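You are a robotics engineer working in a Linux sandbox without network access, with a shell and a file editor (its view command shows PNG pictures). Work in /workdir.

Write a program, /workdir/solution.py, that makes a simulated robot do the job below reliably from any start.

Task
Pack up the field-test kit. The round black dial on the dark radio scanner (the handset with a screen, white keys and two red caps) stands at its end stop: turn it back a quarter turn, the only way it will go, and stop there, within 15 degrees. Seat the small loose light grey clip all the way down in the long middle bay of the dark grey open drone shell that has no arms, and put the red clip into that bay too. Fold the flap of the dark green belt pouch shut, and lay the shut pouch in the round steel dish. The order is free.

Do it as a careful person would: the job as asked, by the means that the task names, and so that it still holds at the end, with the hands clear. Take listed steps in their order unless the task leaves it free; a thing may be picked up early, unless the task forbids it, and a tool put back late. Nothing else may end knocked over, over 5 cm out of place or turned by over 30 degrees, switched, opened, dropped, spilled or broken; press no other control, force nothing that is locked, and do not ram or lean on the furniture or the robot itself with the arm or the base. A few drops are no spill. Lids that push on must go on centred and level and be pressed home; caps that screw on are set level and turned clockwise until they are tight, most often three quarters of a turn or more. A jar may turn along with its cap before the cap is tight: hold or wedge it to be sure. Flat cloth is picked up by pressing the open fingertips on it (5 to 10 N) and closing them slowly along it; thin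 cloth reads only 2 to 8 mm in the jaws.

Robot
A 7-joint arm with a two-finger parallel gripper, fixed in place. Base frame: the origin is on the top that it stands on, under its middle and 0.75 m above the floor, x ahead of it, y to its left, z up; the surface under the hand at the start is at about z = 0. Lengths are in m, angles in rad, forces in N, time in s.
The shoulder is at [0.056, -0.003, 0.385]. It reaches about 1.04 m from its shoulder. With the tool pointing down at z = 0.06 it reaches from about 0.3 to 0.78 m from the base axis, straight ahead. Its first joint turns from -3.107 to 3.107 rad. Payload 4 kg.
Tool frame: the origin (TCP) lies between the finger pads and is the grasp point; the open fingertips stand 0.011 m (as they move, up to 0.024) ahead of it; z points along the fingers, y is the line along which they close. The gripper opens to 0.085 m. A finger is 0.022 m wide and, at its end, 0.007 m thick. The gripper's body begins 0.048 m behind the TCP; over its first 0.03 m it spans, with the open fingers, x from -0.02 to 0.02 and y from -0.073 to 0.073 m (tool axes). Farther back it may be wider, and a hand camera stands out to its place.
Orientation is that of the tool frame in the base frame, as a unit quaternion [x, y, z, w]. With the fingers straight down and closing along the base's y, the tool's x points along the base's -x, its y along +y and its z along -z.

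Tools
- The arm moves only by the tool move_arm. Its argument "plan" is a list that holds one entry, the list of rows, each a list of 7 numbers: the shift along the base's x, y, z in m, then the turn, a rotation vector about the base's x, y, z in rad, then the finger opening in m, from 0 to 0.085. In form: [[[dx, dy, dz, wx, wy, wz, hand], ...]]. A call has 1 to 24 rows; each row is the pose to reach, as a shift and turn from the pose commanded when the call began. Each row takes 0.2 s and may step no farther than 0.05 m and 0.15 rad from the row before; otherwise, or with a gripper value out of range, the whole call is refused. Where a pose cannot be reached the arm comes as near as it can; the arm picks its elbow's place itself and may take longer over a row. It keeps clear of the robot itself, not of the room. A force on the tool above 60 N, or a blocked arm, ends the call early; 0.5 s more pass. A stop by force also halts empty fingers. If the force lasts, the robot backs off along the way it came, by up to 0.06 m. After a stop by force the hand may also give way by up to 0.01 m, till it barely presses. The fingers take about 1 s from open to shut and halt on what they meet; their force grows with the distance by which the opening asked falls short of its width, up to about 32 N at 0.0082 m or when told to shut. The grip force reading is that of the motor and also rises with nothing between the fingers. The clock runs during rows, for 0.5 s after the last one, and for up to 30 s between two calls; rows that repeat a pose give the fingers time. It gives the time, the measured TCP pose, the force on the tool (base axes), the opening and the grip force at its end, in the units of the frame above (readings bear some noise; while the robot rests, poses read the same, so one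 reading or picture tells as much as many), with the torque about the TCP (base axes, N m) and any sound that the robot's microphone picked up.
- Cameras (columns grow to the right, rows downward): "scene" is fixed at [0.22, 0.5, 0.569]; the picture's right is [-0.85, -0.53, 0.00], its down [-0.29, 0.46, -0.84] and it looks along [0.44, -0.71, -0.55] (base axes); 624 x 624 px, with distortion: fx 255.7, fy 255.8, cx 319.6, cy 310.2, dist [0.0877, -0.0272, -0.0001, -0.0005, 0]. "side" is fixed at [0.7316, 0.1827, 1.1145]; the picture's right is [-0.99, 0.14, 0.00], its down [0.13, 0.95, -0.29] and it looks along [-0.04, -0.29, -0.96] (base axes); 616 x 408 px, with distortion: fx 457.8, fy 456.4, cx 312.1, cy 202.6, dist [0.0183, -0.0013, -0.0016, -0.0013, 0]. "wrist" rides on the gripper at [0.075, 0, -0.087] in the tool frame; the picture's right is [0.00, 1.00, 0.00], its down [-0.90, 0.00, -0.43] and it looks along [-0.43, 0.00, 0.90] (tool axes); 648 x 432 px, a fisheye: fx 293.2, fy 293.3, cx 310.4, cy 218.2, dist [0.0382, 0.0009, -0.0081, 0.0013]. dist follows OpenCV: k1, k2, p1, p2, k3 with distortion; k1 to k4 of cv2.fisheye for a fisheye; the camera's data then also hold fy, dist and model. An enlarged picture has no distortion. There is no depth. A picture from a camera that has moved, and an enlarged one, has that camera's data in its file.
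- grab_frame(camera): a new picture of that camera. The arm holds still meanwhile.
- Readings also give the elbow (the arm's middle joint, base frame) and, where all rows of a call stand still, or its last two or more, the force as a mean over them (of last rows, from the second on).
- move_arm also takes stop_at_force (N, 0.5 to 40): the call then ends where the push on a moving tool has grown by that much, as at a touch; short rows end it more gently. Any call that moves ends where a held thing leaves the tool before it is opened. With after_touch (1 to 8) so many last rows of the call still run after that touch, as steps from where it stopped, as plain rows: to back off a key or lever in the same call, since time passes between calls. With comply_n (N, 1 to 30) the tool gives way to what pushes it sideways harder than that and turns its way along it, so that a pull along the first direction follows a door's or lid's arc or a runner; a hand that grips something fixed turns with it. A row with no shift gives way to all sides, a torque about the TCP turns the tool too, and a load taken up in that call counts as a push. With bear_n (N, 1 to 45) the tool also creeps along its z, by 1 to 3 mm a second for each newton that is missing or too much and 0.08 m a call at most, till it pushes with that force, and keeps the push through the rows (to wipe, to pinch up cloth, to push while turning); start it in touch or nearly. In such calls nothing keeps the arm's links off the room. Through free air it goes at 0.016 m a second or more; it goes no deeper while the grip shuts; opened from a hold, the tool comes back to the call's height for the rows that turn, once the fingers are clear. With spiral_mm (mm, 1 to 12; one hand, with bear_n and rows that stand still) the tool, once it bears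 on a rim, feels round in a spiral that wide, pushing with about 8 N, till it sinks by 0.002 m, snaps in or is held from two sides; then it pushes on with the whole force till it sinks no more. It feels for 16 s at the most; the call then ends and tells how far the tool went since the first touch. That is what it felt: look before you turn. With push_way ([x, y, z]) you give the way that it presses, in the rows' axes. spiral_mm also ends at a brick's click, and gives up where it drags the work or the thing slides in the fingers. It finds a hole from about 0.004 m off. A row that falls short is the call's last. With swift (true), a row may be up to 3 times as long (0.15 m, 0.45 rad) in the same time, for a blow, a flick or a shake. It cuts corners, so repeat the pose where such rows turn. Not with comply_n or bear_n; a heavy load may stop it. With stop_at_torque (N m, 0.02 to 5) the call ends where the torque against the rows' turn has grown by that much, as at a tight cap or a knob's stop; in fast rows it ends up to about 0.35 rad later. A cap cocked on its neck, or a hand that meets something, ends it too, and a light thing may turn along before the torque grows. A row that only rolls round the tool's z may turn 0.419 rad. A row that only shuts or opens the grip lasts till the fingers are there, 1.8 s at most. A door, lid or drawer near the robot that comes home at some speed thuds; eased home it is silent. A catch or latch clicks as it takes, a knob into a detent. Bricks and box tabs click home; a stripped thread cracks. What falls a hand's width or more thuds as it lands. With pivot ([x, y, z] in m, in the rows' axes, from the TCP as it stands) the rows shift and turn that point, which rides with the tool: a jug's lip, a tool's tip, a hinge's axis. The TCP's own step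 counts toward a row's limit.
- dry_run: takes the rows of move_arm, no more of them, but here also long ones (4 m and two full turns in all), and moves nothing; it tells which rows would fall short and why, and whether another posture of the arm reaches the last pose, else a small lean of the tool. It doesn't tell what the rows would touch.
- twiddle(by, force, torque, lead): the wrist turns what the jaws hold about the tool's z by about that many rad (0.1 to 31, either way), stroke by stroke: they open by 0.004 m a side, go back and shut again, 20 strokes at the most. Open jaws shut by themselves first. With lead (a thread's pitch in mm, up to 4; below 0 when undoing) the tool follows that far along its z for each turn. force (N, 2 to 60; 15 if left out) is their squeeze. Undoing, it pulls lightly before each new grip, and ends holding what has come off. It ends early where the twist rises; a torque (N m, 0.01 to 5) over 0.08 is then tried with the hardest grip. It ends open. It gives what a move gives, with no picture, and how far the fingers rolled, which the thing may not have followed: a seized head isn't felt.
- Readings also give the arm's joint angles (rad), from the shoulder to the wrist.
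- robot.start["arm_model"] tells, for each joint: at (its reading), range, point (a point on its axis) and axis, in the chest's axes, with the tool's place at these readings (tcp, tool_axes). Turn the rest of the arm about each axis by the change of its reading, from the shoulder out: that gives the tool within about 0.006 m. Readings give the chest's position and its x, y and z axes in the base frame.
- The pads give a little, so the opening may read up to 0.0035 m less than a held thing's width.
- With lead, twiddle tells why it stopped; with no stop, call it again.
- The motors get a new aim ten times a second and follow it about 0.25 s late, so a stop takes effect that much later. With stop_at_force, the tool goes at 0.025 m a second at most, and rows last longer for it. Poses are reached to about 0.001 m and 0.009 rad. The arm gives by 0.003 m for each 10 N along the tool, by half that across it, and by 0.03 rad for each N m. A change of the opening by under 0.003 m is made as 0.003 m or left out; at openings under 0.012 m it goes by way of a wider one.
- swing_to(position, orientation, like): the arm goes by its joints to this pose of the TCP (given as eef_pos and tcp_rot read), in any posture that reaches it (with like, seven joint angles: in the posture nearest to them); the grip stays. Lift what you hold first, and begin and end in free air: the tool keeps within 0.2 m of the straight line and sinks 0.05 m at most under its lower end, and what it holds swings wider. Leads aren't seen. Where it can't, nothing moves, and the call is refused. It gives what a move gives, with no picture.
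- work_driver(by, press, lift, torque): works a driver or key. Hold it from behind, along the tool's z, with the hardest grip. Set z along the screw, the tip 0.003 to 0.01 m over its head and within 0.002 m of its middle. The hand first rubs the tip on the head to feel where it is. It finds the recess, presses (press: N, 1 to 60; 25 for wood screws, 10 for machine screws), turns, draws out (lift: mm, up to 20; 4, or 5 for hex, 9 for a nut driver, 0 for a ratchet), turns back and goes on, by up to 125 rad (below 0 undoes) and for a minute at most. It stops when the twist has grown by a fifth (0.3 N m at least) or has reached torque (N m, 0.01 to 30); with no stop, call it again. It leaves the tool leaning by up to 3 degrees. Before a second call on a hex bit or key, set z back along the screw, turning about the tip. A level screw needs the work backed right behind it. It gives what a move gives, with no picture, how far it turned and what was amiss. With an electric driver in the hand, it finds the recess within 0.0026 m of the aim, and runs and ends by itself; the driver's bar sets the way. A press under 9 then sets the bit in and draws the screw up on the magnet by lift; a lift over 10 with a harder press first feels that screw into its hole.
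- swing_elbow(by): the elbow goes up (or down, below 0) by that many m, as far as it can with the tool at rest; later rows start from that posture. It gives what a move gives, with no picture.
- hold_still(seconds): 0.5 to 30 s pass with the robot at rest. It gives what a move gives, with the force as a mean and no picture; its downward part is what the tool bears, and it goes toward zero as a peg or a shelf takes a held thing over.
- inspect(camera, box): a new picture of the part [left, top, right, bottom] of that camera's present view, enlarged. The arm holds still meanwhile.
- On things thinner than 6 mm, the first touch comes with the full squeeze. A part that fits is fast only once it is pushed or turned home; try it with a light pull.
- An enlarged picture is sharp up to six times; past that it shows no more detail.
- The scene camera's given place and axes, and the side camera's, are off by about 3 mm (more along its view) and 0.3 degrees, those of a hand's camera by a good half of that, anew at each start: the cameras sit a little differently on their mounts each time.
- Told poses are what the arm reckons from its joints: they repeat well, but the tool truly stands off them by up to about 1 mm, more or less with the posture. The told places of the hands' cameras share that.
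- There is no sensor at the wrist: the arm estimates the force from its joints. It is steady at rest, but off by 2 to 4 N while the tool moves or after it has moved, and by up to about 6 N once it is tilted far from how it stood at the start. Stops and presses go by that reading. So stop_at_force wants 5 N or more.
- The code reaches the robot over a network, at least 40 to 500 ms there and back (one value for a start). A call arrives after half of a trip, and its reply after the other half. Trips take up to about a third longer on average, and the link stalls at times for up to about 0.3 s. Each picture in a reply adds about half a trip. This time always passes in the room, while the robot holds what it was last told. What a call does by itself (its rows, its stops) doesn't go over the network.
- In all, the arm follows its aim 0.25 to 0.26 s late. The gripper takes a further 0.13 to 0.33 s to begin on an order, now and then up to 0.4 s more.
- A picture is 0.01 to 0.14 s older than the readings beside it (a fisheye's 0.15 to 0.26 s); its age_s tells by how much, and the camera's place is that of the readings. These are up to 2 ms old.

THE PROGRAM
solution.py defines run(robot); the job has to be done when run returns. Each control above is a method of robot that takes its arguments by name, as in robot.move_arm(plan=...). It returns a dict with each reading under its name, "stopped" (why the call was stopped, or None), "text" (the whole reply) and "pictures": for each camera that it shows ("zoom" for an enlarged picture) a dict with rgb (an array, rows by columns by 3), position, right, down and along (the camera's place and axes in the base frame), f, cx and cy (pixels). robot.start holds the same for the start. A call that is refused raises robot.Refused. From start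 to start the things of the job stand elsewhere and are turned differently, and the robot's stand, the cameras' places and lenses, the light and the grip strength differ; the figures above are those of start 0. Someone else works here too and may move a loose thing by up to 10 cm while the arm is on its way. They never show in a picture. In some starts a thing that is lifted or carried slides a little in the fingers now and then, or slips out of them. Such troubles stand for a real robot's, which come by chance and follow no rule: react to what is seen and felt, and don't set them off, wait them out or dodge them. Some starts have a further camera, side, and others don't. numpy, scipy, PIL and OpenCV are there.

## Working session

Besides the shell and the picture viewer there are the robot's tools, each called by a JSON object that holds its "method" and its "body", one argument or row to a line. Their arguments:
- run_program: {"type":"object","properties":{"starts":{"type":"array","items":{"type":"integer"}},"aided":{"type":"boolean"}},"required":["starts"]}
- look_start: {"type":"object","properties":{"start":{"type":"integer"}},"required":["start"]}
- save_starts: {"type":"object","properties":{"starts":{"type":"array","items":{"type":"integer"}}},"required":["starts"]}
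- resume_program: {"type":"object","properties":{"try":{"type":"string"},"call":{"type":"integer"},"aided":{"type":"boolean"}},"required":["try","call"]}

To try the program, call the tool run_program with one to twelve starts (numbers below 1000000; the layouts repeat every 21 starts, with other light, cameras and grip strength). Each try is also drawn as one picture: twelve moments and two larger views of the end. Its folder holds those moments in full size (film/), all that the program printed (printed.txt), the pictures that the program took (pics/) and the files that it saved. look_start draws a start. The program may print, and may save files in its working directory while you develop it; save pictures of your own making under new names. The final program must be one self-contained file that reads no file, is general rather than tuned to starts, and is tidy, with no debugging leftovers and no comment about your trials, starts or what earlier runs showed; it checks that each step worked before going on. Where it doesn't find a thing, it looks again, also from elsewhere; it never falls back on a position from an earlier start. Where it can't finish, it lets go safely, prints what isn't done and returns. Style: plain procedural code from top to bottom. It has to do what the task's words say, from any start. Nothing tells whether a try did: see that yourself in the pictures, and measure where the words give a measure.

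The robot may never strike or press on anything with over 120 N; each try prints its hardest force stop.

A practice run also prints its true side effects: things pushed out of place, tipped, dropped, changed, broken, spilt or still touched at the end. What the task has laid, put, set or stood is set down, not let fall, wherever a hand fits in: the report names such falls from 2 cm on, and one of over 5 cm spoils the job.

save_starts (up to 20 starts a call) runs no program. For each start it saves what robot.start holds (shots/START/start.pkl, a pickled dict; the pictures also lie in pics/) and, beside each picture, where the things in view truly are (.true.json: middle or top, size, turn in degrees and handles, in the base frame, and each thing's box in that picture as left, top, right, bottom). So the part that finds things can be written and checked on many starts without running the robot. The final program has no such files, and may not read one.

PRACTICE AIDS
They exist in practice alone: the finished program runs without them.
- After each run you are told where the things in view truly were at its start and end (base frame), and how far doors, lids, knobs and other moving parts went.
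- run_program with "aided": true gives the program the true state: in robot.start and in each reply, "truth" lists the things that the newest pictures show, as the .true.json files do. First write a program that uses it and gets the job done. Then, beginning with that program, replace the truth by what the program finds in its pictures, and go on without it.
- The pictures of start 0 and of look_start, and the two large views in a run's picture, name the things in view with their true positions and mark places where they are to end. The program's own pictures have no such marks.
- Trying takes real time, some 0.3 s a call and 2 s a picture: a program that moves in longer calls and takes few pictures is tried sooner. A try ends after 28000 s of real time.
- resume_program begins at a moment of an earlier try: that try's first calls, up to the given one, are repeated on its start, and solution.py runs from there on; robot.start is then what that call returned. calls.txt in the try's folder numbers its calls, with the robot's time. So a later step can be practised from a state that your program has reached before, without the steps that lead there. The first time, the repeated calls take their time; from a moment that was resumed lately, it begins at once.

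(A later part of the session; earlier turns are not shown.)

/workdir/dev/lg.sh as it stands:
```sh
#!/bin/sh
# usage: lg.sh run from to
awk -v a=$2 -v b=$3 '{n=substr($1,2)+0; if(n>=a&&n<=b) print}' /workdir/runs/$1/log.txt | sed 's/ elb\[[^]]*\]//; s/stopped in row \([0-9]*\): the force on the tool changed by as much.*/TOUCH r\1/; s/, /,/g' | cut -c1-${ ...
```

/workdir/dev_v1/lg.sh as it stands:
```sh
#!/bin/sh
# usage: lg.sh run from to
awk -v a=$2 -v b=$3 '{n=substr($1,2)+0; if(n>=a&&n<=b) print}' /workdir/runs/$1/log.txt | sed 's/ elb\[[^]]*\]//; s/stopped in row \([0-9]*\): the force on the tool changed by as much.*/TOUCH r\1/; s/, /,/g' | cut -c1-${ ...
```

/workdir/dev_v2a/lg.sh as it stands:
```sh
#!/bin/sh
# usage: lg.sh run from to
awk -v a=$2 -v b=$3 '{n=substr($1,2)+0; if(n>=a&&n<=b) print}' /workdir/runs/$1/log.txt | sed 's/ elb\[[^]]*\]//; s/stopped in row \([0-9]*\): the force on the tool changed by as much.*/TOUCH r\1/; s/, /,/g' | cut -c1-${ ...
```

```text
truly, at the end (base frame, m): scanner tuning dial middle [0.796, -0.233, 0.034], turned to 91.2 degrees (shut 0.0, open 180.0); grey printed clip middle [0.576, -0.088, 0.012], turned -4.0 degrees; spare shell bay top [0.597, -0.063, 0.002], turned -131.0 degrees; red printed clip middle [0.594, -0.068, 0.013], turned -158.0 degrees; pouch flap middle [0.918, 0.032, 0.041], turned to 93.0 degrees (shut 93.0, open 0.0); nylon belt pouch middle [0.95, 0.034, 0.03], turned -178.0 degrees; steel parts dish middle [0.948, 0.034, 0.021], turned 112.0 degrees; scanner sweep button middle [0.775, -0.208, 0.029], slid to -0.0 (shut 0.0, open 0.001); radio scanner middle [0.757, -0.238, 0.013], turned -135.0 degrees; felt marker middle [0.713, -0.197, 0.006], turned -27.0 degrees; dust cap middle [0.792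, -0.185, 0.017], turned -135.0 degrees; dust cap middle [0.804, -0.198, 0.017], turned -135.0 degrees; aerial plug middle [0.717, -0.308, 0.01], turned -135.0 degrees; washer bag middle [0.68, -0.278, 0.001], turned 180.0 degrees; handwritten note middle [0.648, -0.217, 0.001], its own corners [[0.744, -0.155, 0.001], [0.647, -0.103, 0.0], [0.553, -0.279, 0.002], [0.65, -0.331, 0.001]], 100% lying open; printer spares bag middle [0.719, -0.1, 0.012], turned -64.0 degrees
truly, parts that move: scanner tuning dial turns from 0 (shut) to 180 (open) degrees: 180 at the start, 91.2 to 180 on the way, 91.2 at the end; pouch flap turns from 93 (shut) to 0 (open) degrees: -0 at the start, -0 to 93 on the way, 93 at the end; escape key slides from 0 (shut) to 1 (open) mm: -0 at the start, -0 to -0 on the way, -0 at the end; left control key slides from 0 (shut) to 1 (open) mm: -0 at the start, -0 to -0 on the way, -0 at the end; left shift key slides from 0 (shut) to 1 (open) mm: -0 at the start, -0 to -0 on the way, -0 at the end; caps lock key slides from 0 (shut) to 1 (open) mm: -0 at the start, -0 to -0 on the way, -0 at the end; tab key slides from 0 (shut) to 1 (open) mm: -0 at the start, -0 to -0 on the way, -0 at the end; backtick key slides from 0 (shut) to 1 (open) mm: -0 at the start, -0 to -0 on the way, -0 at the end
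All done.

start 103: the program ran to its end; ended at 392 s after 242 calls; force stops 0; side effects: none; picture: runs/026_start103/film.png
truly, at the start (base frame, m): scanner tuning dial middle [0.847, -0.235, 0.034], turned to 180.0 degrees (shut 0.0, open 180.0); grey printed clip middle [0.497, 0.049, 0.01], turned -172.0 degrees; spare shell bay top [0.647, -0.063, 0.002], turned -131.0 degrees; red printed clip middle [0.534, -0.085, 0.011], turned 170.0 degrees; pouch flap middle [0.522, -0.218, 0.019], turned to -0.0 degrees (shut 93.0, open 0.0); nylon belt pouch middle [0.585, -0.176, 0.016], turned -146.0 degrees; steel parts dish middle [0.992, 0.056, 0.021], turned 106.0 degrees; left control key middle [0.437, -0.21, 0.005], slid to -0.0 (shut 0.0, open 0.001); vented cover middle [0.321, -0.019, 0.046], turned 180.0 degrees; left shift key middle [0.44, -0.228, 0.006], slid to -0.0 (shut 0.0, open 0.001); spare drone shell middle [0.64, -0.072, 0.016], turned 180.0 degrees; function key middle [0.412, -0.211, 0.005], slid to -0.0 (shut 0.0, open 0.001); pipe key middle [0.419, -0.229, 0.006], slid to -0.0 (shut 0.0, open 0.001); lid middle [0.493, -0.379, 0.099], turned 155.0 degrees; caps lock key middle [0.436, -0.246, 0.007], slid to -0.0 (shut 0.0, open 0.001); left alt key middle [0.387, -0.212, 0.005], slid to -0.0 (shut 0.0, open 0.001)
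truly, at the end (base frame, m): scanner tuning dial middle [0.847, -0.234, 0.034], turned to 90.9 degrees (shut 0.0, open 180.0); grey printed clip middle [0.628, -0.085, 0.012], turned 6.0 degrees; spare shell bay top [0.647, -0.063, 0.002], turned -131.0 degrees; red printed clip middle [0.643, -0.066, 0.013], turned -157.0 degrees; pouch flap middle [0.961, 0.054, 0.041], turned to 93.0 degrees (shut 93.0, open 0.0); nylon belt pouch middle [0.993, 0.056, 0.03], turned -177.0 degrees; steel parts dish middle [0.992, 0.056, 0.021], turned 106.0 degrees; scanner sweep button middle [0.825, -0.208, 0.029], slid to -0.0 (shut 0.0, open 0.001); scanner level up button middle [0.826, -0.195, 0.029], slid to -0.0 (shut 0.0, open 0.001); radio scanner middle [0.807, -0.238, 0.013], turned -135.0 degrees; felt marker middle [0.763, -0.197, 0.006], turned -34.0 degrees; dust cap middle [0.843, -0.186, 0.017], turned -135.0 degrees; dust cap middle [0.855, -0.198, 0.017], turned -135.0 degrees; aerial plug middle [0.768, -0.308, 0.01], turned -135.0 degrees; washer bag middle [0.73, -0.279, 0.001], turned 180.0 degrees; handwritten note middle [0.698, -0.217, 0.001], its own corners [[0.794, -0.155, 0.001], [0.697, -0.103, 0.0], [0.603, -0.279, 0.002], [0.7, -0.331, 0.001]], 100% lying open
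truly, parts that move: scanner tuning dial turns from 0 (shut) to 180 (open) degrees: 180 at the start, 90.8 to 180 on the way, 90.9 at the end; pouch flap turns from 93 (shut) to 0 (open) degrees: -0 at the start, -0 to 93 on the way, 93 at the end; left control key slides from 0 (shut) to 1 (open) mm: -0 at the start, -0 to -0 on the way, -0 at the end; left shift key slides from 0 (shut) to 1 (open) mm: -0 at the start, -0 to -0 on the way, -0 at the end; function key slides from 0 (shut) to 1 (open) mm: -0 at the start, -0 to -0 on the way, -0 at the end; pipe key slides from 0 (shut) to 1 (open) mm: -0 at the start, -0 to -0 on the way, -0 at the end; caps lock key slides from 0 (shut) to 1 (open) mm: -0 at the start, -0 to -0 on the way, -0 at the end; left alt key slides from 0 (shut) to 1 (open) mm: -0 at the start, -0 to -0 on the way, -0 at the end
All done.

start 104: the program ran to its end; ended at 422 s after 273 calls; force stops 0; side effects: none; picture: runs/026_start104/film.png
truly, at the start (base frame, m): scanner tuning dial middle [0.433, -0.764, 0.034], turned to 180.0 degrees (shut 0.0, open 180.0); grey printed clip middle [0.381, -0.353, 0.01], turned -56.0 degrees; spare shell bay top [0.413, -0.502, 0.002], turned -176.0 degrees; red printed clip middle [0.323, -0.438, 0.011], turned -9.0 degrees; pouch flap middle [0.192, -0.593, 0.019], turned to 0.3 degrees (shut 93.0, open 0.0); nylon belt pouch middle [0.238, -0.531, 0.016], turned -127.0 degrees; steel parts dish middle [0.57, -0.817, 0.021], turned -41.0 degrees; vented cover middle [0.213, -0.24, 0.046], turned 135.0 degrees; drone frame middle [0.228, -0.249, 0.03], turned 135.0 degrees; left control key middle [0.161, -0.458, 0.005], slid to -0.0 (shut 0.0, open 0.001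); function key middle [0.142, -0.441, 0.005], slid to -0.0 (shut 0.0, open 0.001); left alt key middle [0.123, -0.423, 0.005], slid to -0.0 (shut 0.0, open 0.001); left shift key middle [0.15, -0.473, 0.006], slid to -0.0 (shut 0.0, open 0.001); pipe key middle [0.135, -0.458, 0.006], slid to -0.0 (shut 0.0, open 0.001); letter z key middle [0.121, -0.446, 0.006], slid to -0.0 (shut 0.0, open 0.001); letter x key middle [0.108, -0.433, 0.006], slid to -0.0 (shut 0.0, open 0.001)
truly, at the end (base frame, m): scanner tuning dial middle [0.432, -0.765, 0.034], turned to 90.7 degrees (shut 0.0, open 180.0); grey printed clip middle [0.383, -0.503, 0.012], turned -41.0 degrees; spare shell bay top [0.413, -0.502, 0.002], turned -176.0 degrees; red printed clip middle [0.409, -0.502, 0.013], turned 143.0 degrees; pouch flap middle [0.586, -0.845, 0.041], turned to 93.0 degrees (shut 93.0, open 0.0); nylon belt pouch middle [0.569, -0.818, 0.03], turned -58.0 degrees; steel parts dish middle [0.57, -0.817, 0.021], turned -41.0 degrees; scanner sweep button middle [0.436, -0.731, 0.029], slid to -0.0 (shut 0.0, open 0.001); radio scanner middle [0.401, -0.739, 0.013], turned 179.0 degrees; felt marker middle [0.4, -0.679, 0.006], turned -67.0 degrees; dust cap middle [0.464, -0.728, 0.017], turned 179.0 degrees; dust cap middle [0.463, -0.746, 0.017], turned 179.0 degrees; aerial plug middle [0.324, -0.758, 0.01], turned 179.0 degrees; washer bag middle [0.319, -0.713, 0.001], turned 135.0 degrees; handwritten note middle [0.34, -0.647, 0.001], its own corners [[0.452, -0.671, 0.001], [0.42, -0.566, 0.0], [0.229, -0.624, 0.002], [0.261, -0.729, 0.001]], 100% lying open; printer spares bag middle [0.473, -0.615, 0.012], turned -109.0 degrees
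truly, parts that move: scanner tuning dial turns from 0 (shut) to 180 (open) degrees: 180 at the start, 90.7 to 180 on the way, 90.7 at the end; pouch flap turns from 93 (shut) to 0 (open) degrees: 0.3 at the start, 0.3 to 93 on the way, 93 at the end; left control key slides from 0 (shut) to 1 (open) mm: -0 at the start, -0 to -0 on the way, -0 at the end; function key slides from 0 (shut) to 1 (open) mm: -0 at the start, -0 to -0 on the way, -0 at the end; left alt key slides from 0 (shut) to 1 (open) mm: -0 at the start, -0 to -0 on the way, -0 at the end; left shift key slides from 0 (shut) to 1 (open) mm: -0 at the start, -0 to -0 on the way, -0 at the end; pipe key slides from 0 (shut) to 1 (open) mm: -0 at the start, -0 to -0 on the way, -0 at the end; letter z key slides from 0 (shut) to 1 (open) mm: -0 at the start, -0 to -0 on the way, -0 at the end
All done.

start 105: the program ran to its end; ended at 404 s after 241 calls; force stops 0; side effects: none; picture: runs/026_start105/film.png
truly, at the start (base frame, m): scanner tuning dial middle [0.847, -0.234, 0.034], turned to 180.0 degrees (shut 0.0, open 180.0); grey printed clip middle [0.499, -0.023, 0.01], turned -83.0 degrees; spare shell bay top [0.647, -0.063, 0.002], turned -131.0 degrees; red printed clip middle [0.526, -0.094, 0.011], turned 156.0 degrees; pouch flap middle [0.522, -0.218, 0.019], turned to -0.0 degrees (shut 93.0, open 0.0); nylon belt pouch middle [0.586, -0.176, 0.016], turned -146.0 degrees; steel parts dish middle [1.037, 0.067, 0.021], turned 139.0 degrees; desktop computer middle [0.238, -0.473, 0.341], turned -178.0 degrees; lid middle [0.493, -0.378, 0.099], turned 155.0 degrees; pocket notebook middle [0.459, -0.399, 0.072], turned -178.0 degrees; computer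 power button middle [0.171, -0.435, 0.147], slid to -0.0 (shut 0.0, open 0.002); flux bottle middle [0.493, -0.378, 0.052], turned 155.0 degrees; monitor riser middle [0.237, -0.453, 0.069], turned -178.0 degrees; earbud case lid middle [0.21, -0.405, 0.066], turned to -0.0 degrees (shut 0.0, open 110.0); f two key middle [0.396, -0.305, 0.01], slid to -0.0 (shut 0.0, open 0.001); f three key middle [0.377, -0.306, 0.01], slid to -0.0 (shut 0.0, open 0.001)
truly, at the end (base frame, m): scanner tuning dial middle [0.846, -0.234, 0.034], turned to 91.4 degrees (shut 0.0, open 180.0); grey printed clip middle [0.627, -0.085, 0.012], turned 7.0 degrees; spare shell bay top [0.647, -0.063, 0.002], turned -131.0 degrees; red printed clip middle [0.641, -0.066, 0.013], turned -163.0 degrees; pouch flap middle [1.006, 0.064, 0.041], turned to 93.0 degrees (shut 93.0, open 0.0); nylon belt pouch middle [1.038, 0.066, 0.03], turned -176.0 degrees; steel parts dish middle [1.037, 0.067, 0.021], turned 139.0 degrees; scanner sweep button middle [0.825, -0.208, 0.029], slid to -0.0 (shut 0.0, open 0.001); radio scanner middle [0.806, -0.238, 0.013], turned -136.0 degrees; felt marker middle [0.763, -0.197, 0.006], turned -32.0 degrees; dust cap middle [0.842, -0.186, 0.017], turned -136.0 degrees; dust cap middle [0.855, -0.199, 0.017], turned -136.0 degrees; aerial plug middle [0.766, -0.307, 0.01], turned -136.0 degrees; washer bag middle [0.73, -0.278, 0.001], turned 180.0 degrees; handwritten note middle [0.698, -0.217, 0.001], its own corners [[0.794, -0.155, 0.001], [0.697, -0.103, 0.0], [0.603, -0.28, 0.002], [0.7, -0.331, 0.001]], 100% lying open; printer spares bag middle [0.769, -0.1, 0.012], turned -64.0 degrees
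truly, parts that move: scanner tuning dial turns from 0 (shut) to 180 (open) degrees: 180 at the start, 91.4 to 180 on the way, 91.4 at the end; pouch flap turns from 93 (shut) to 0 (open) degrees: -0 at the start, -0 to 93 on the way, 93 at the end; computer power button slides from 0 (shut) to 2 (open) mm: -0 at the start, -0 to -0 on the way, -0 at the end; earbud case lid turns from 0 (shut) to 110 (open) degrees: -0 at the start, -0 to -0 on the way, -0 at the end; f two key slides from 0 (shut) to 1 (open) mm: -0 at the start, -0 to -0 on the way, -0 at the end; f three key slides from 0 (shut) to 1 (open) mm: -0 at the start, -0 to -0 on the way, -0 at the end; left control key slides from 0 (shut) to 1 (open) mm: -0 at the start, -0 to -0 on the way, -0 at the end; left shift key slides from 0 (shut) to 1 (open) mm: -0 at the start, -0 to -0 on the way, -0 at the end
All done.

start 106: the program ran to its end; ended at 363 s after 241 calls; force stops 0; side effects: none; picture: runs/026_start106/film.png
truly, at the start (base frame, m): scanner tuning dial middle [0.797, -0.235, 0.034], turned to 180.0 degrees (shut 0.0, open 180.0); grey printed clip middle [0.478, 0.037, 0.01], turned -67.0 degrees; spare shell bay top [0.597, -0.063, 0.002], turned -131.0 degrees; red printed clip middle [0.457, 0.085, 0.011], turned -69.0 degrees; pouch flap middle [0.472, -0.218, 0.019], turned to -0.0 degrees (shut 93.0, open 0.0); nylon belt pouch middle [0.535, -0.176, 0.016], turned -146.0 degrees; steel parts dish middle [1.026, -0.084, 0.021], turned 49.0 degrees; plastic spatula middle [0.622, 0.072, 0.011], turned 1.0 degrees; small screwdriver middle [0.626, -0.016, 0.005], turned 167.0 degrees; printed socket block middle [0.615, -0.048, 0.017], turned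 180.0 degrees
truly, at the end (base frame, m): scanner tuning dial middle [0.797, -0.235, 0.034], turned to 90.4 degrees (shut 0.0, open 180.0); grey printed clip middle [0.579, -0.083, 0.012], turned 6.0 degrees; spare shell bay top [0.597, -0.063, 0.002], turned -131.0 degrees; red printed clip middle [0.596, -0.065, 0.013], turned -172.0 degrees; pouch flap middle [0.995, -0.083, 0.041], turned to 93.0 degrees (shut 93.0, open 0.0); nylon belt pouch middle [1.027, -0.085, 0.03], turned 175.0 degrees; steel parts dish middle [1.026, -0.084, 0.021], turned 49.0 degrees; scanner sweep button middle [0.776, -0.209, 0.029], slid to -0.0 (shut 0.0, open 0.001); radio scanner middle [0.757, -0.238, 0.013], turned -136.0 degrees; felt marker middle [0.713, -0.197, 0.006], turned -34.0 degrees; dust cap middle [0.794, -0.187, 0.017], turned -136.0 degrees; dust cap middle [0.806, -0.2, 0.017], turned -136.0 degrees; aerial plug middle [0.716, -0.307, 0.01], turned -136.0 degrees; washer bag middle [0.68, -0.279, 0.001], turned 180.0 degrees; handwritten note middle [0.648, -0.217, 0.001], its own corners [[0.744, -0.155, 0.001], [0.647, -0.103, 0.0], [0.553, -0.28, 0.002], [0.65, -0.331, 0.001]], 100% lying open; printer spares bag middle [0.719, -0.101, 0.012], turned -64.0 degrees
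truly, parts that move: scanner tuning dial turns from 0 (shut) to 180 (open) degrees: 180 at the start, 90.4 to 180 on the way, 90.4 at the end; pouch flap turns from 93 (shut) to 0 (open) degrees: -0 at the start, -0 to 93 on the way, 93 at the end; left control key slides from 0 (shut) to 1 (open) mm: -0 at the start, -0 to -0 on the way, -0 at the end; left shift key slides from 0 (shut) to 1 (open) mm: -0 at the start, -0 to -0 on the way, -0 at the end; caps lock key slides from 0 (shut) to 1 (open) mm: -0 at the start, -0 to -0 on the way, -0 at the end; tab key slides from 0 (shut) to 1 (open) mm: -0 at the start, -0 to -0 on the way, -0 at the end; backtick key slides from 0 (shut) to 1 (open) mm: -0 at the start, -0 to -0 on the way, -0 at the end; pipe key slides from 0 (shut) to 1 (open) mm: -0 at the start, -0 to -0 on the way, -0 at the end
All done.

start 107: the program ran to its end; ended at 353 s after 241 calls; force stops 0; side effects: none; picture: runs/026_start107/film.png
truly, at the start (base frame, m): scanner tuning dial middle [0.847, -0.235, 0.034], turned to 180.0 degrees (shut 0.0, open 180.0); grey printed clip middle [0.539, -0.069, 0.01], turned 24.0 degrees; spare shell bay top [0.647, -0.063, 0.002], turned -131.0 degrees; red printed clip middle [0.524, -0.001, 0.011], turned 108.0 degrees; pouch flap middle [0.522, -0.218, 0.019], turned to -0.0 degrees (shut 93.0, open 0.0); nylon belt pouch middle [0.585, -0.176, 0.016], turned -146.0 degrees; steel parts dish middle [1.013, 0.057, 0.021], turned -53.0 degrees; lid middle [0.493, -0.379, 0.099], turned 155.0 degrees; left control key middle [0.437, -0.21, 0.005], slid to -0.0 (shut 0.0, open 0.001); left shift key middle [0.44, -0.228, 0.006], slid to -0.0 (shut 0.0, open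 0.001); caps lock key middle [0.436, -0.246, 0.007], slid to -0.0 (shut 0.0, open 0.001); pipe key middle [0.419, -0.229, 0.006], slid to -0.0 (shut 0.0, open 0.001); function key middle [0.412, -0.211, 0.005], slid to -0.0 (shut 0.0, open 0.001); tab key middle [0.439, -0.264, 0.008], slid to -0.0 (shut 0.0, open 0.001); backtick key middle [0.445, -0.282, 0.009], slid to -0.0 (shut 0.0, open 0.001); letter a key middle [0.411, -0.247, 0.007], slid to -0.0 (shut 0.0, open 0.001)
truly, at the end (base frame, m): scanner tuning dial middle [0.847, -0.234, 0.034], turned to 91.1 degrees (shut 0.0, open 180.0); grey printed clip middle [0.625, -0.087, 0.012], turned 7.0 degrees; spare shell bay top [0.647, -0.063, 0.002], turned -131.0 degrees; red printed clip middle [0.649, -0.059, 0.013], turned -164.0 degrees; pouch flap middle [0.982, 0.055, 0.041], turned to 93.0 degrees (shut 93.0, open 0.0); nylon belt pouch middle [1.014, 0.057, 0.03], turned -177.0 degrees; steel parts dish middle [1.013, 0.057, 0.021], turned -53.0 degrees; scanner sweep button middle [0.825, -0.208, 0.029], slid to -0.0 (shut 0.0, open 0.001); radio scanner middle [0.807, -0.238, 0.013], turned -136.0 degrees; felt marker middle [0.763, -0.197, 0.006], turned -31.0 degrees; dust cap middle [0.843, -0.186, 0.017], turned -136.0 degrees; dust cap middle [0.856, -0.199, 0.017], turned -136.0 degrees; aerial plug middle [0.766, -0.307, 0.01], turned -136.0 degrees; washer bag middle [0.73, -0.279, 0.001], turned 180.0 degrees; handwritten note middle [0.698, -0.217, 0.001], its own corners [[0.794, -0.155, 0.001], [0.697, -0.103, 0.0], [0.603, -0.28, 0.002], [0.7, -0.331, 0.001]], 100% lying open; printer spares bag middle [0.769, -0.101, 0.012], turned -64.0 degrees
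truly, parts that move: scanner tuning dial turns from 0 (shut) to 180 (open) degrees: 180 at the start, 91.1 to 180 on the way, 91.1 at the end; pouch flap turns from 93 (shut) to 0 (open) degrees: -0 at the start, -0 to 93 on the way, 93 at the end; left control key slides from 0 (shut) to 1 (open) mm: -0 at the start, -0 to -0 on the way, -0 at the end; left shift key slides from 0 (shut) to 1 (open) mm: -0 at the start, -0 to -0 on the way, -0 at the end; caps lock key slides from 0 (shut) to 1 (open) mm: -0 at the start, -0 to -0 on the way, -0 at the end; pipe key slides from 0 (shut) to 1 (open) mm: -0 at the start, -0 to -0 on the way, -0 at the end; function key slides from 0 (shut) to 1 (open) mm: -0 at the start, -0 to -0 on the way, -0 at the end; tab key slides from 0 (shut) to 1 (open) mm: -0 at the start, -0 to -0 on the way, -0 at the end
All done.

start 108: the program ran to its end; ended at 1240 s after 719 calls; force stops 0; side effects: none; picture: runs/026_start108/film.png
truly, at the start (base frame, m): scanner tuning dial middle [0.847, -0.235, 0.034], turned to 180.0 degrees (shut 0.0, open 180.0); grey printed clip middle [0.542, 0.114, 0.01], turned -173.0 degrees; spare shell bay top [0.647, -0.063, 0.002], turned -131.0 degrees; red printed clip middle [0.53, -0.018, 0.011], turned 62.0 degrees; pouch flap middle [0.537, -0.076, 0.019], turned to -0.0 degrees (shut 93.0, open 0.0); nylon belt pouch middle [0.529, -0.153, 0.016], turned 84.0 degrees; steel parts dish middle [1.032, -0.042, 0.021], turned 143.0 degrees; lid middle [0.493, -0.379, 0.099], turned 155.0 degrees; left control key middle [0.437, -0.21, 0.005], slid to -0.0 (shut 0.0, open 0.001); left shift key middle [0.44, -0.228, 0.006], slid to -0.0 (shut 0.0, open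 0.001); function key middle [0.412, -0.211, 0.005], slid to -0.0 (shut 0.0, open 0.001); pipe key middle [0.419, -0.229, 0.006], slid to -0.0 (shut 0.0, open 0.001); caps lock key middle [0.436, -0.246, 0.007], slid to -0.0 (shut 0.0, open 0.001); letter z key middle [0.401, -0.23, 0.006], slid to -0.0 (shut 0.0, open 0.001); left alt key middle [0.387, -0.212, 0.005], slid to -0.0 (shut 0.0, open 0.001); tab key middle [0.439, -0.264, 0.008], slid to -0.0 (shut 0.0, open 0.001)
truly, at the end (base frame, m): scanner tuning dial middle [0.846, -0.236, 0.034], turned to 91.5 degrees (shut 0.0, open 180.0); grey printed clip middle [0.631, -0.079, 0.012], turned 6.0 degrees; spare shell bay top [0.647, -0.063, 0.002], turned -131.0 degrees; red printed clip middle [0.527, -0.026, 0.011], turned 62.0 degrees; pouch flap middle [0.537, -0.076, 0.019], turned to -0.0 degrees (shut 93.0, open 0.0); nylon belt pouch middle [0.529, -0.153, 0.016], turned 84.0 degrees; steel parts dish middle [1.032, -0.042, 0.021], turned 143.0 degrees; scanner sweep button middle [0.825, -0.21, 0.029], slid to -0.0 (shut 0.0, open 0.001); radio scanner middle [0.806, -0.239, 0.013], turned -136.0 degrees; felt marker middle [0.763, -0.197, 0.006], turned -21.0 degrees; dust cap middle [0.842, -0.188, 0.017], turned -136.0 degrees; dust cap middle [0.855, -0.2, 0.017], turned -136.0 degrees; aerial plug middle [0.765, -0.309, 0.01], turned -136.0 degrees; washer bag middle [0.73, -0.279, 0.001], turned 180.0 degrees; handwritten note middle [0.698, -0.217, 0.001], its own corners [[0.794, -0.155, 0.001], [0.697, -0.103, 0.0], [0.603, -0.28, 0.002], [0.7, -0.331, 0.001]], 100% lying open; printer spares bag middle [0.769, -0.101, 0.012], turned -64.0 degrees
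truly, parts that move: scanner tuning dial turns from 0 (shut) to 180 (open) degrees: 180 at the start, 91.4 to 180 on the way, 91.5 at the end; pouch flap turns from 93 (shut) to 0 (open) degrees: -0 at the start, -0 to -0 on the way, -0 at the end; left control key slides from 0 (shut) to 1 (open) mm: -0 at the start, -0 to -0 on the way, -0 at the end; left shift key slides from 0 (shut) to 1 (open) mm: -0 at the start, -0 to -0 on the way, -0 at the end; function key slides from 0 (shut) to 1 (open) mm: -0 at the start, -0 to -0 on the way, -0 at the end; pipe key slides from 0 (shut) to 1 (open) mm: -0 at the start, -0 to -0 on the way, -0 at the end; caps lock key slides from 0 (shut) to 1 (open) mm: -0 at the start, -0 to -0 on the way, -0 at the end; letter z key slides from 0 (shut) to 1 (open) mm: -0 at the start, -0 to -0 on the way, -0 at the end
Not done: shut pouch in the dish, red clip in the bay

start 109: the program ran to its end; ended at 402 s after 241 calls; force stops 0; side effects: none; picture: runs/026_start109/film.png
truly, at the start (base frame, m): scanner tuning dial middle [0.847, -0.235, 0.034], turned to 180.0 degrees (shut 0.0, open 180.0); grey printed clip middle [0.542, 0.113, 0.01], turned -110.0 degrees; spare shell bay top [0.647, -0.063, 0.002], turned -131.0 degrees; red printed clip middle [0.53, -0.022, 0.011], turned 96.0 degrees; pouch flap middle [0.522, -0.218, 0.019], turned to -0.0 degrees (shut 93.0, open 0.0); nylon belt pouch middle [0.585, -0.176, 0.016], turned -146.0 degrees; steel parts dish middle [0.994, -0.161, 0.021], turned -129.0 degrees; lid middle [0.493, -0.379, 0.099], turned 155.0 degrees; pocket notebook middle [0.459, -0.399, 0.072], turned -178.0 degrees; flux bottle middle [0.493, -0.379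, 0.052], turned 155.0 degrees; shim bag middle [0.615, -0.244, 0.001], turned 180.0 degrees; left shift key middle [0.44, -0.228, 0.006], slid to -0.0 (shut 0.0, open 0.001); backtick key middle [0.445, -0.282, 0.009], slid to -0.0 (shut 0.0, open 0.001); tab key middle [0.439, -0.264, 0.008], slid to -0.0 (shut 0.0, open 0.001); caps lock key middle [0.436, -0.246, 0.007], slid to -0.0 (shut 0.0, open 0.001); left control key middle [0.437, -0.21, 0.005], slid to -0.0 (shut 0.0, open 0.001)
truly, at the end (base frame, m): scanner tuning dial middle [0.846, -0.235, 0.034], turned to 91.2 degrees (shut 0.0, open 180.0); grey printed clip middle [0.623, -0.087, 0.012], turned -14.0 degrees; spare shell bay top [0.647, -0.063, 0.002], turned -131.0 degrees; red printed clip middle [0.646, -0.069, 0.013], turned -157.0 degrees; pouch flap middle [0.963, -0.156, 0.041], turned to 93.0 degrees (shut 93.0, open 0.0); nylon belt pouch middle [0.995, -0.162, 0.03], turned 170.0 degrees; steel parts dish middle [0.994, -0.161, 0.021], turned -129.0 degrees; scanner sweep button middle [0.825, -0.209, 0.029], slid to -0.0 (shut 0.0, open 0.001); radio scanner middle [0.807, -0.238, 0.013], turned -136.0 degrees; felt marker middle [0.763, -0.197, 0.006], turned -33.0 degrees; dust cap middle [0.843, -0.186, 0.017], turned -136.0 degrees; dust cap middle [0.855, -0.199, 0.017], turned -136.0 degrees; aerial plug middle [0.766, -0.308, 0.01], turned -136.0 degrees; washer bag middle [0.73, -0.279, 0.001], turned 180.0 degrees; handwritten note middle [0.698, -0.217, 0.001], its own corners [[0.794, -0.155, 0.001], [0.697, -0.103, 0.0], [0.603, -0.28, 0.002], [0.7, -0.331, 0.001]], 100% lying open; printer spares bag middle [0.769, -0.101, 0.012], turned -64.0 degrees
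truly, parts that move: scanner tuning dial turns from 0 (shut) to 180 (open) degrees: 180 at the start, 91.1 to 180 on the way, 91.2 at the end; pouch flap turns from 93 (shut) to 0 (open) degrees: -0 at the start, -0 to 93 on the way, 93 at the end; left shift key slides from 0 (shut) to 1 (open) mm: -0 at the start, -0 to -0 on the way, -0 at the end; backtick key slides from 0 (shut) to 1 (open) mm: -0 at the start, -0 to -0 on the way, -0 at the end; tab key slides from 0 (shut) to 1 (open) mm: -0 at the start, -0 to -0 on the way, -0 at the end; caps lock key slides from 0 (shut) to 1 (open) mm: -0 at the start, -0 to -0 on the way, -0 at the end; left control key slides from 0 (shut) to 1 (open) mm: -0 at the start, -0 to -0 on the way, -0 at the end; pipe key slides from 0 (shut) to 1 (open) mm: -0 at the start, -0 to -0 on the way, -0 at the end
All done.

start 110: the program ran to its end; ended at 344 s after 241 calls; force stops 0; side effects: none; picture: runs/026_start110/film.png
truly, at the start (base frame, m): scanner tuning dial middle [0.847, -0.235, 0.034], turned to 180.0 degrees (shut 0.0, open 180.0); grey printed clip middle [0.501, 0.025, 0.01], turned 38.0 degrees; spare shell bay top [0.647, -0.063, 0.002], turned -131.0 degrees; red printed clip middle [0.525, -0.09, 0.011], turned 116.0 degrees; pouch flap middle [0.522, -0.218, 0.019], turned to -0.0 degrees (shut 93.0, open 0.0); nylon belt pouch middle [0.585, -0.176, 0.016], turned -146.0 degrees; steel parts dish middle [0.993, -0.038, 0.021], turned 21.0 degrees; spare drone shell middle [0.64, -0.072, 0.016], turned 180.0 degrees; printed socket block middle [0.665, -0.048, 0.017], turned 180.0 degrees; jumper wire bag middle [0.653, -0.167, 0.001], turned 180.0 degrees;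 shim bag middle [0.615, -0.244, 0.001], turned 180.0 degrees; small screwdriver middle [0.676, -0.016, 0.005], turned 167.0 degrees; handwritten note middle [0.698, -0.217, 0.001], its own corners [[0.794, -0.155, 0.001], [0.696, -0.103, 0.0], [0.603, -0.28, 0.002], [0.7, -0.332, 0.001]], 100% lying open; left control key middle [0.437, -0.21, 0.005], slid to -0.0 (shut 0.0, open 0.001); left shift key middle [0.44, -0.228, 0.006], slid to -0.0 (shut 0.0, open 0.001); printer spares bag middle [0.769, -0.101, 0.012], turned -64.0 degrees
truly, at the end (base frame, m): scanner tuning dial middle [0.846, -0.233, 0.034], turned to 92.1 degrees (shut 0.0, open 180.0); grey printed clip middle [0.625, -0.086, 0.012], turned 3.0 degrees; spare shell bay top [0.647, -0.063, 0.002], turned -131.0 degrees; red printed clip middle [0.644, -0.066, 0.013], turned -127.0 degrees; pouch flap middle [0.962, -0.038, 0.041], turned to 93.0 degrees (shut 93.0, open 0.0); nylon belt pouch middle [0.994, -0.039, 0.03], turned 178.0 degrees; steel parts dish middle [0.993, -0.038, 0.021], turned 21.0 degrees; scanner sweep button middle [0.824, -0.208, 0.029], slid to -0.0 (shut 0.0, open 0.001); radio scanner middle [0.807, -0.238, 0.013], turned -134.0 degrees; felt marker middle [0.763, -0.197, 0.006], turned -60.0 degrees; dust cap middle [0.841, -0.185, 0.017], turned -134.0 degrees; dust cap middle [0.854, -0.198, 0.017], turned -134.0 degrees; aerial plug middle [0.769, -0.309, 0.01], turned -134.0 degrees; washer bag middle [0.73, -0.279, 0.001], turned 180.0 degrees; handwritten note middle [0.698, -0.217, 0.001], its own corners [[0.794, -0.155, 0.001], [0.697, -0.103, 0.0], [0.602, -0.279, 0.002], [0.699, -0.331, 0.002]], 100% lying open; printer spares bag middle [0.769, -0.101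, 0.012], turned -64.0 degrees
truly, parts that move: scanner tuning dial turns from 0 (shut) to 180 (open) degrees: 180 at the start, 92.1 to 180 on the way, 92.1 at the end; pouch flap turns from 93 (shut) to 0 (open) degrees: -0 at the start, -0 to 93 on the way, 93 at the end; left control key slides from 0 (shut) to 1 (open) mm: -0 at the start, -0 to -0 on the way, -0 at the end; left shift key slides from 0 (shut) to 1 (open) mm: -0 at the start, -0 to -0 on the way, -0 at the end; caps lock key slides from 0 (shut) to 1 (open) mm: -0 at the start, -0 to -0 on the way, -0 at the end; tab key slides from 0 (shut) to 1 (open) mm: -0 at the start, -0 to -0 on the way, -0 at the end; backtick key slides from 0 (shut) to 1 (open) mm: -0 at the start, -0 to -0 on the way, -0 at the end; pipe key slides from 0 (shut) to 1 (open) mm: -0 at the start, -0 to -0 on the way, -0 at the end
All done.
```

```bash
cd /workdir && cp solution.py dev/solution_026.py; dev/lg.sh 026_start108 0 210 140 | grep -v "swing" | head -120
```

```text
[9 17] OK drone shell s0 0.94 [650.0,-60.2,0.0] y-131 t0  
[11 22] OK pouch s0 0.94 [532.5,-152.3,0.0] y84 t0  
[13 27] OK grey clip s0 0.97 [544.6,115.2,0.0] y140 t0  
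[15 30] OK red clip s0 0.98 [532.9,-15.4,0.0] y91 t0  
[17 39] OK scanner s0 0.77 [809.4,-234.9,0.0] y-136 t0  
[19 44] OK dish s0 0.82 [1033.2,-40.1,0.0] y-10 t0  
[22 50] no drone shell s0 0.49 [649.5,-60.0,0.0] y-130 t0  
[28 58] no drone shell s0 0.50 [649.6,-60.1,0.0] y-130 t0  
[31 61] no drone shell s0 0.31 [643.7,-66.5,0.0] y-131 t0  
[34 65] no drone shell s0 0.30 [655.6,-53.3,0.0] y-131 t0  
[40 72] no drone shell s0 0.48 [649.8,-59.9,0.0] y-130 t0  
[43 75] no drone shell s0 0.29 [643.9,-66.3,0.0] y-131 t0  
[46 78] no drone shell s0 0.27 [658.8,-49.2,0.0] y-131 t0  
[55 92] OK drone shell s0 0.94 [649.6,-59.9,0.0] y-131 t0  
[58 98] no drone shell s0 0.49 [649.7,-59.9,0.0] y-130 t0  
[61 103] no dish s0 0.50 [1032.2,-40.2,0.0] y-10 t0  
[67 109] no dish s0 0.50 [1031.9,-40.4,0.0] y-10 t0  
[70 112] no dish s0 0.30 [1029.2,-46.8,0.0] y-10 t0  
[76 119] no dish s0 0.49 [1031.9,-40.4,0.0] y-10 t0  
[79 122] no dish s0 0.49 [1032.0,-40.5,0.0] y-10 t0  
[88 134] OK dish s0 0.79 [1033.2,-40.0,0.0] y-6 t0  
[91 140] no dish s0 0.50 [1031.4,-40.1,0.0] y-6 t0  
[94 144] OK drone shell s0 0.50 [649.8,-60.1,0.0] y-130 t0  
[100 152] OK grey clip s0 0.91 [542.5,115.2,0.0] y140 t0  
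[100 152] in_bay grey clip False [-64.1,-195.2,9.5]
[100 152] come grey clip room 4
[102 161]  mv 1 [542.2,114.9,90.0] J[0.2,0.9,-0.0,1.7,0.1,0.6,2.2] w85.3 e [-0.3,-0.3,-0.4] F [0.6,0.3,2.5] 
[104 162] OK grey clip s0 0.81 [542.4,116.1,0.0] y140 t0  
[105 165]  fingers 26.3 26.5 0.1 [0.5,0.4,2.3]
[106 166]  mv 1 [542.3,116.5,63.7] J[0.2,0.9,-0.0,1.7,0.1,0.5,2.2] w26.5 e [-0.1,0.4,0.3] F [-0.5,0.5,1.6] 
[107 168]  mv 1 [542.6,115.9,34.7] J[0.2,1.0,-0.0,1.7,0.1,0.5,2.2] w26.5 e [0.2,-0.2,-0.7] F [0.4,-0.1,3.4] 
[108 170]  fingers 0 17.3 41.1 [0.4,0.0,3.5]
[109 172]  mv 1 [542.3,115.6,81.4] J[0.2,0.9,-0.0,1.7,0.1,0.6,2.2] w17.3 e [-0.1,-0.5,-0.0] F [1.4,-0.5,-0.9] 
[109 172] pick grey clip True grip [0.0,0.0,35.4] y0 t0 open 26.3
[111 178]  mv 1 [639.9,-71.2,80.7] J[0.4,1.4,1.0,0.9,-0.6,1.5,-0.4] w17.3 e [-0.0,-0.3,-0.8] F [1.1,0.0,-0.2] 
[113 180] no drone shell s0 0.28 [647.4,-64.2,0.0] y-132 t0  
[115 187]  mv 1 [542.2,116.1,82.0] J[0.2,0.9,-0.0,1.7,0.0,0.6,2.2] w17.3 e [-0.2,0.0,0.6] F [1.2,-0.1,1.8] 
[116 191]  mv 0 [542.3,116.1,36.1] J[0.2,1.0,-0.0,1.7,0.0,0.5,2.2] w17.3 e [-0.1,0.0,8.7] F [0.0,0.0,3.4] r 18: TOUCH 
[117 192]  fingers 26.3 25.9 0.0 [0.1,0.4,2.4]
[118 194]  mv 1 [542.1,116.1,71.6] J[0.2,0.9,-0.0,1.7,0.0,0.6,2.2] w25.9 e [-0.2,0.0,-0.5] F [0.2,1.0,0.6] 
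[119 196]  mv 1 [541.6,115.8,150.1] J[0.2,0.7,-0.1,1.7,0.1,0.7,2.2] w25.9 e [-0.7,-0.3,0.1] F [1.8,-0.8,0.9] 
[120 198]  fingers 85 85.3 0.1 [1.3,-0.5,1.1]
[123 206] no drone shell s0 0.50 [649.7,-60.0,0.0] y-130 t0  
[129 214] no drone shell s0 0.48 [649.8,-60.1,0.0] y-130 t0  
[132 217] no drone shell s0 0.31 [632.6,-79.4,0.0] y-131 t0  
[135 221] no drone shell s0 0.25 [656.2,-51.9,0.0] y-130 t0  
[141 229] OK drone shell s0 0.50 [649.6,-59.9,0.0] y-130 t0  
[147 236] OK grey clip s0 0.91 [539.2,117.2,0.0] y141 t0  
[147 236] in_bay grey clip False [-63.6,-198.7,9.5]
[147 236] come grey clip room 4
[149 245]  mv 1 [539.9,117.2,90.3] J[0.2,0.9,-0.0,1.7,0.1,0.6,2.2] w85.3 e [0.7,0.0,-0.1] F [0.9,0.5,2.5] 
[151 247] OK grey clip s0 0.82 [539.3,118.4,0.0] y141 t0  
[152 249]  fingers 26.3 25.9 0.0 [0.9,0.2,2.4]
[153 250]  mv 1 [538.8,118.5,63.1] J[0.2,0.9,-0.0,1.7,0.1,0.5,2.2] w25.9 e [-0.5,0.1,-0.3] F [0.5,0.7,2.5] 
[154 252]  mv 1 [539.1,118.7,34.7] J[0.2,1.0,-0.0,1.7,0.1,0.5,2.2] w25.9 e [-0.2,0.3,-0.7] F [1.8,0.2,2.9] 
[155 254]  fingers 0 17.3 40.7 [1.6,0.4,3.2]
[156 256]  mv 1 [538.6,118.1,81.5] J[0.2,0.9,-0.0,1.7,0.1,0.6,2.2] w17.3 e [-0.7,-0.3,0.1] F [0.8,0.9,0.6] 
[156 256] pick grey clip True grip [0.0,0.0,35.4] y0 t0 open 26.3
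[158 263]  mv 1 [639.6,-70.6,80.9] J[0.4,1.4,1.1,0.9,-0.6,1.5,-0.4] w17.3 e [-0.1,0.1,-0.6] F [0.0,0.9,0.8] 
[160 264] OK drone shell s0 0.41 [650.0,-60.5,0.0] y-131 t0  
[162 266] slide grey clip [0.4] true None  nominal [629.2,-83.1,49.7] y-40 t27
[163 267]  mv 1 [639.5,-70.9,78.7] J[0.4,1.4,1.0,0.9,-0.6,1.5,-0.4] w17.3 e [-0.3,0.0,0.2] F [0.8,1.2,1.1] 
[164 271]  mv 0 [639.6,-70.7,37.2] J[0.4,1.5,1.0,0.8,-0.7,1.4,-0.4] w17.3 e [-0.2,0.2,2.0] F [2.2,-1.4,4.2] r 15: TOUCH 
[165 273]  fingers 20.6 20.8 0.1 [2.1,-1.2,3.7]
[166 275]  mv 1 [640.0,-70.6,73.4] J[0.4,1.4,1.0,0.9,-0.6,1.5,-0.4] w20.8 e [0.4,0.1,0.2] F [1.6,-0.1,0.3] 
[167 276]  mv 1 [639.9,-70.5,150.6] J[0.4,1.3,1.1,0.9,-0.6,1.6,-0.4] w20.8 e [0.3,0.2,0.6] F [1.5,0.4,0.8] 
[168 278]  fingers 85 85.3 0.1 [1.5,0.4,1.1]
[171 284] OK drone shell s0 0.50 [649.8,-59.9,0.0] y-130 t0  
[177 290] OK grey clip s0 0.92 [631.4,-79.7,2.7] y-41 t0  
[177 290] in_bay grey clip True [27.0,-1.2,12.2]
[180 294] no drone shell s0 0.49 [649.6,-59.9,0.0] y-130 t0  
[186 301] no drone shell s0 0.49 [649.8,-60.1,0.0] y-130 t0  
[189 304] no drone shell s0 0.31 [632.9,-79.4,0.0] y-131 t0  
[192 308] no drone shell s0 0.25 [656.0,-52.0,0.0] y-130 t0  
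[198 316] OK drone shell s0 0.52 [649.6,-59.7,0.0] y-130 t0  
[204 324] OK red clip s0 0.83 [530.4,-16.5,0.0] y91 t0  
[204 324] in_bay red clip False [44.2,-118.8,10.6]
[204 324] in_bay grey clip True [27.0,-1.0,12.2]
[204 324] come red clip room 4
[206 331]  mv 1 [528.6,-3.2,93.1] J[-0.0,0.8,0.0,1.8,-0.0,0.5,-1.5] w85.3 e [0.2,-0.1,-0.4] F [0.9,1.1,2.7] 
[208 333] OK red clip s0 0.69 [530.8,-15.9,0.0] y92 t0  
[209 335]  fingers 31.7 32.1 0.0 [0.8,1.3,2.2]
[210 336]  mv 1 [528.4,-2.2,66.3] J[-0.0,0.9,0.0,1.8,-0.0,0.5,-1.5] w32.1 e [-0.2,0.3,-0.2] F [0.6,1.3,1.9] 
```

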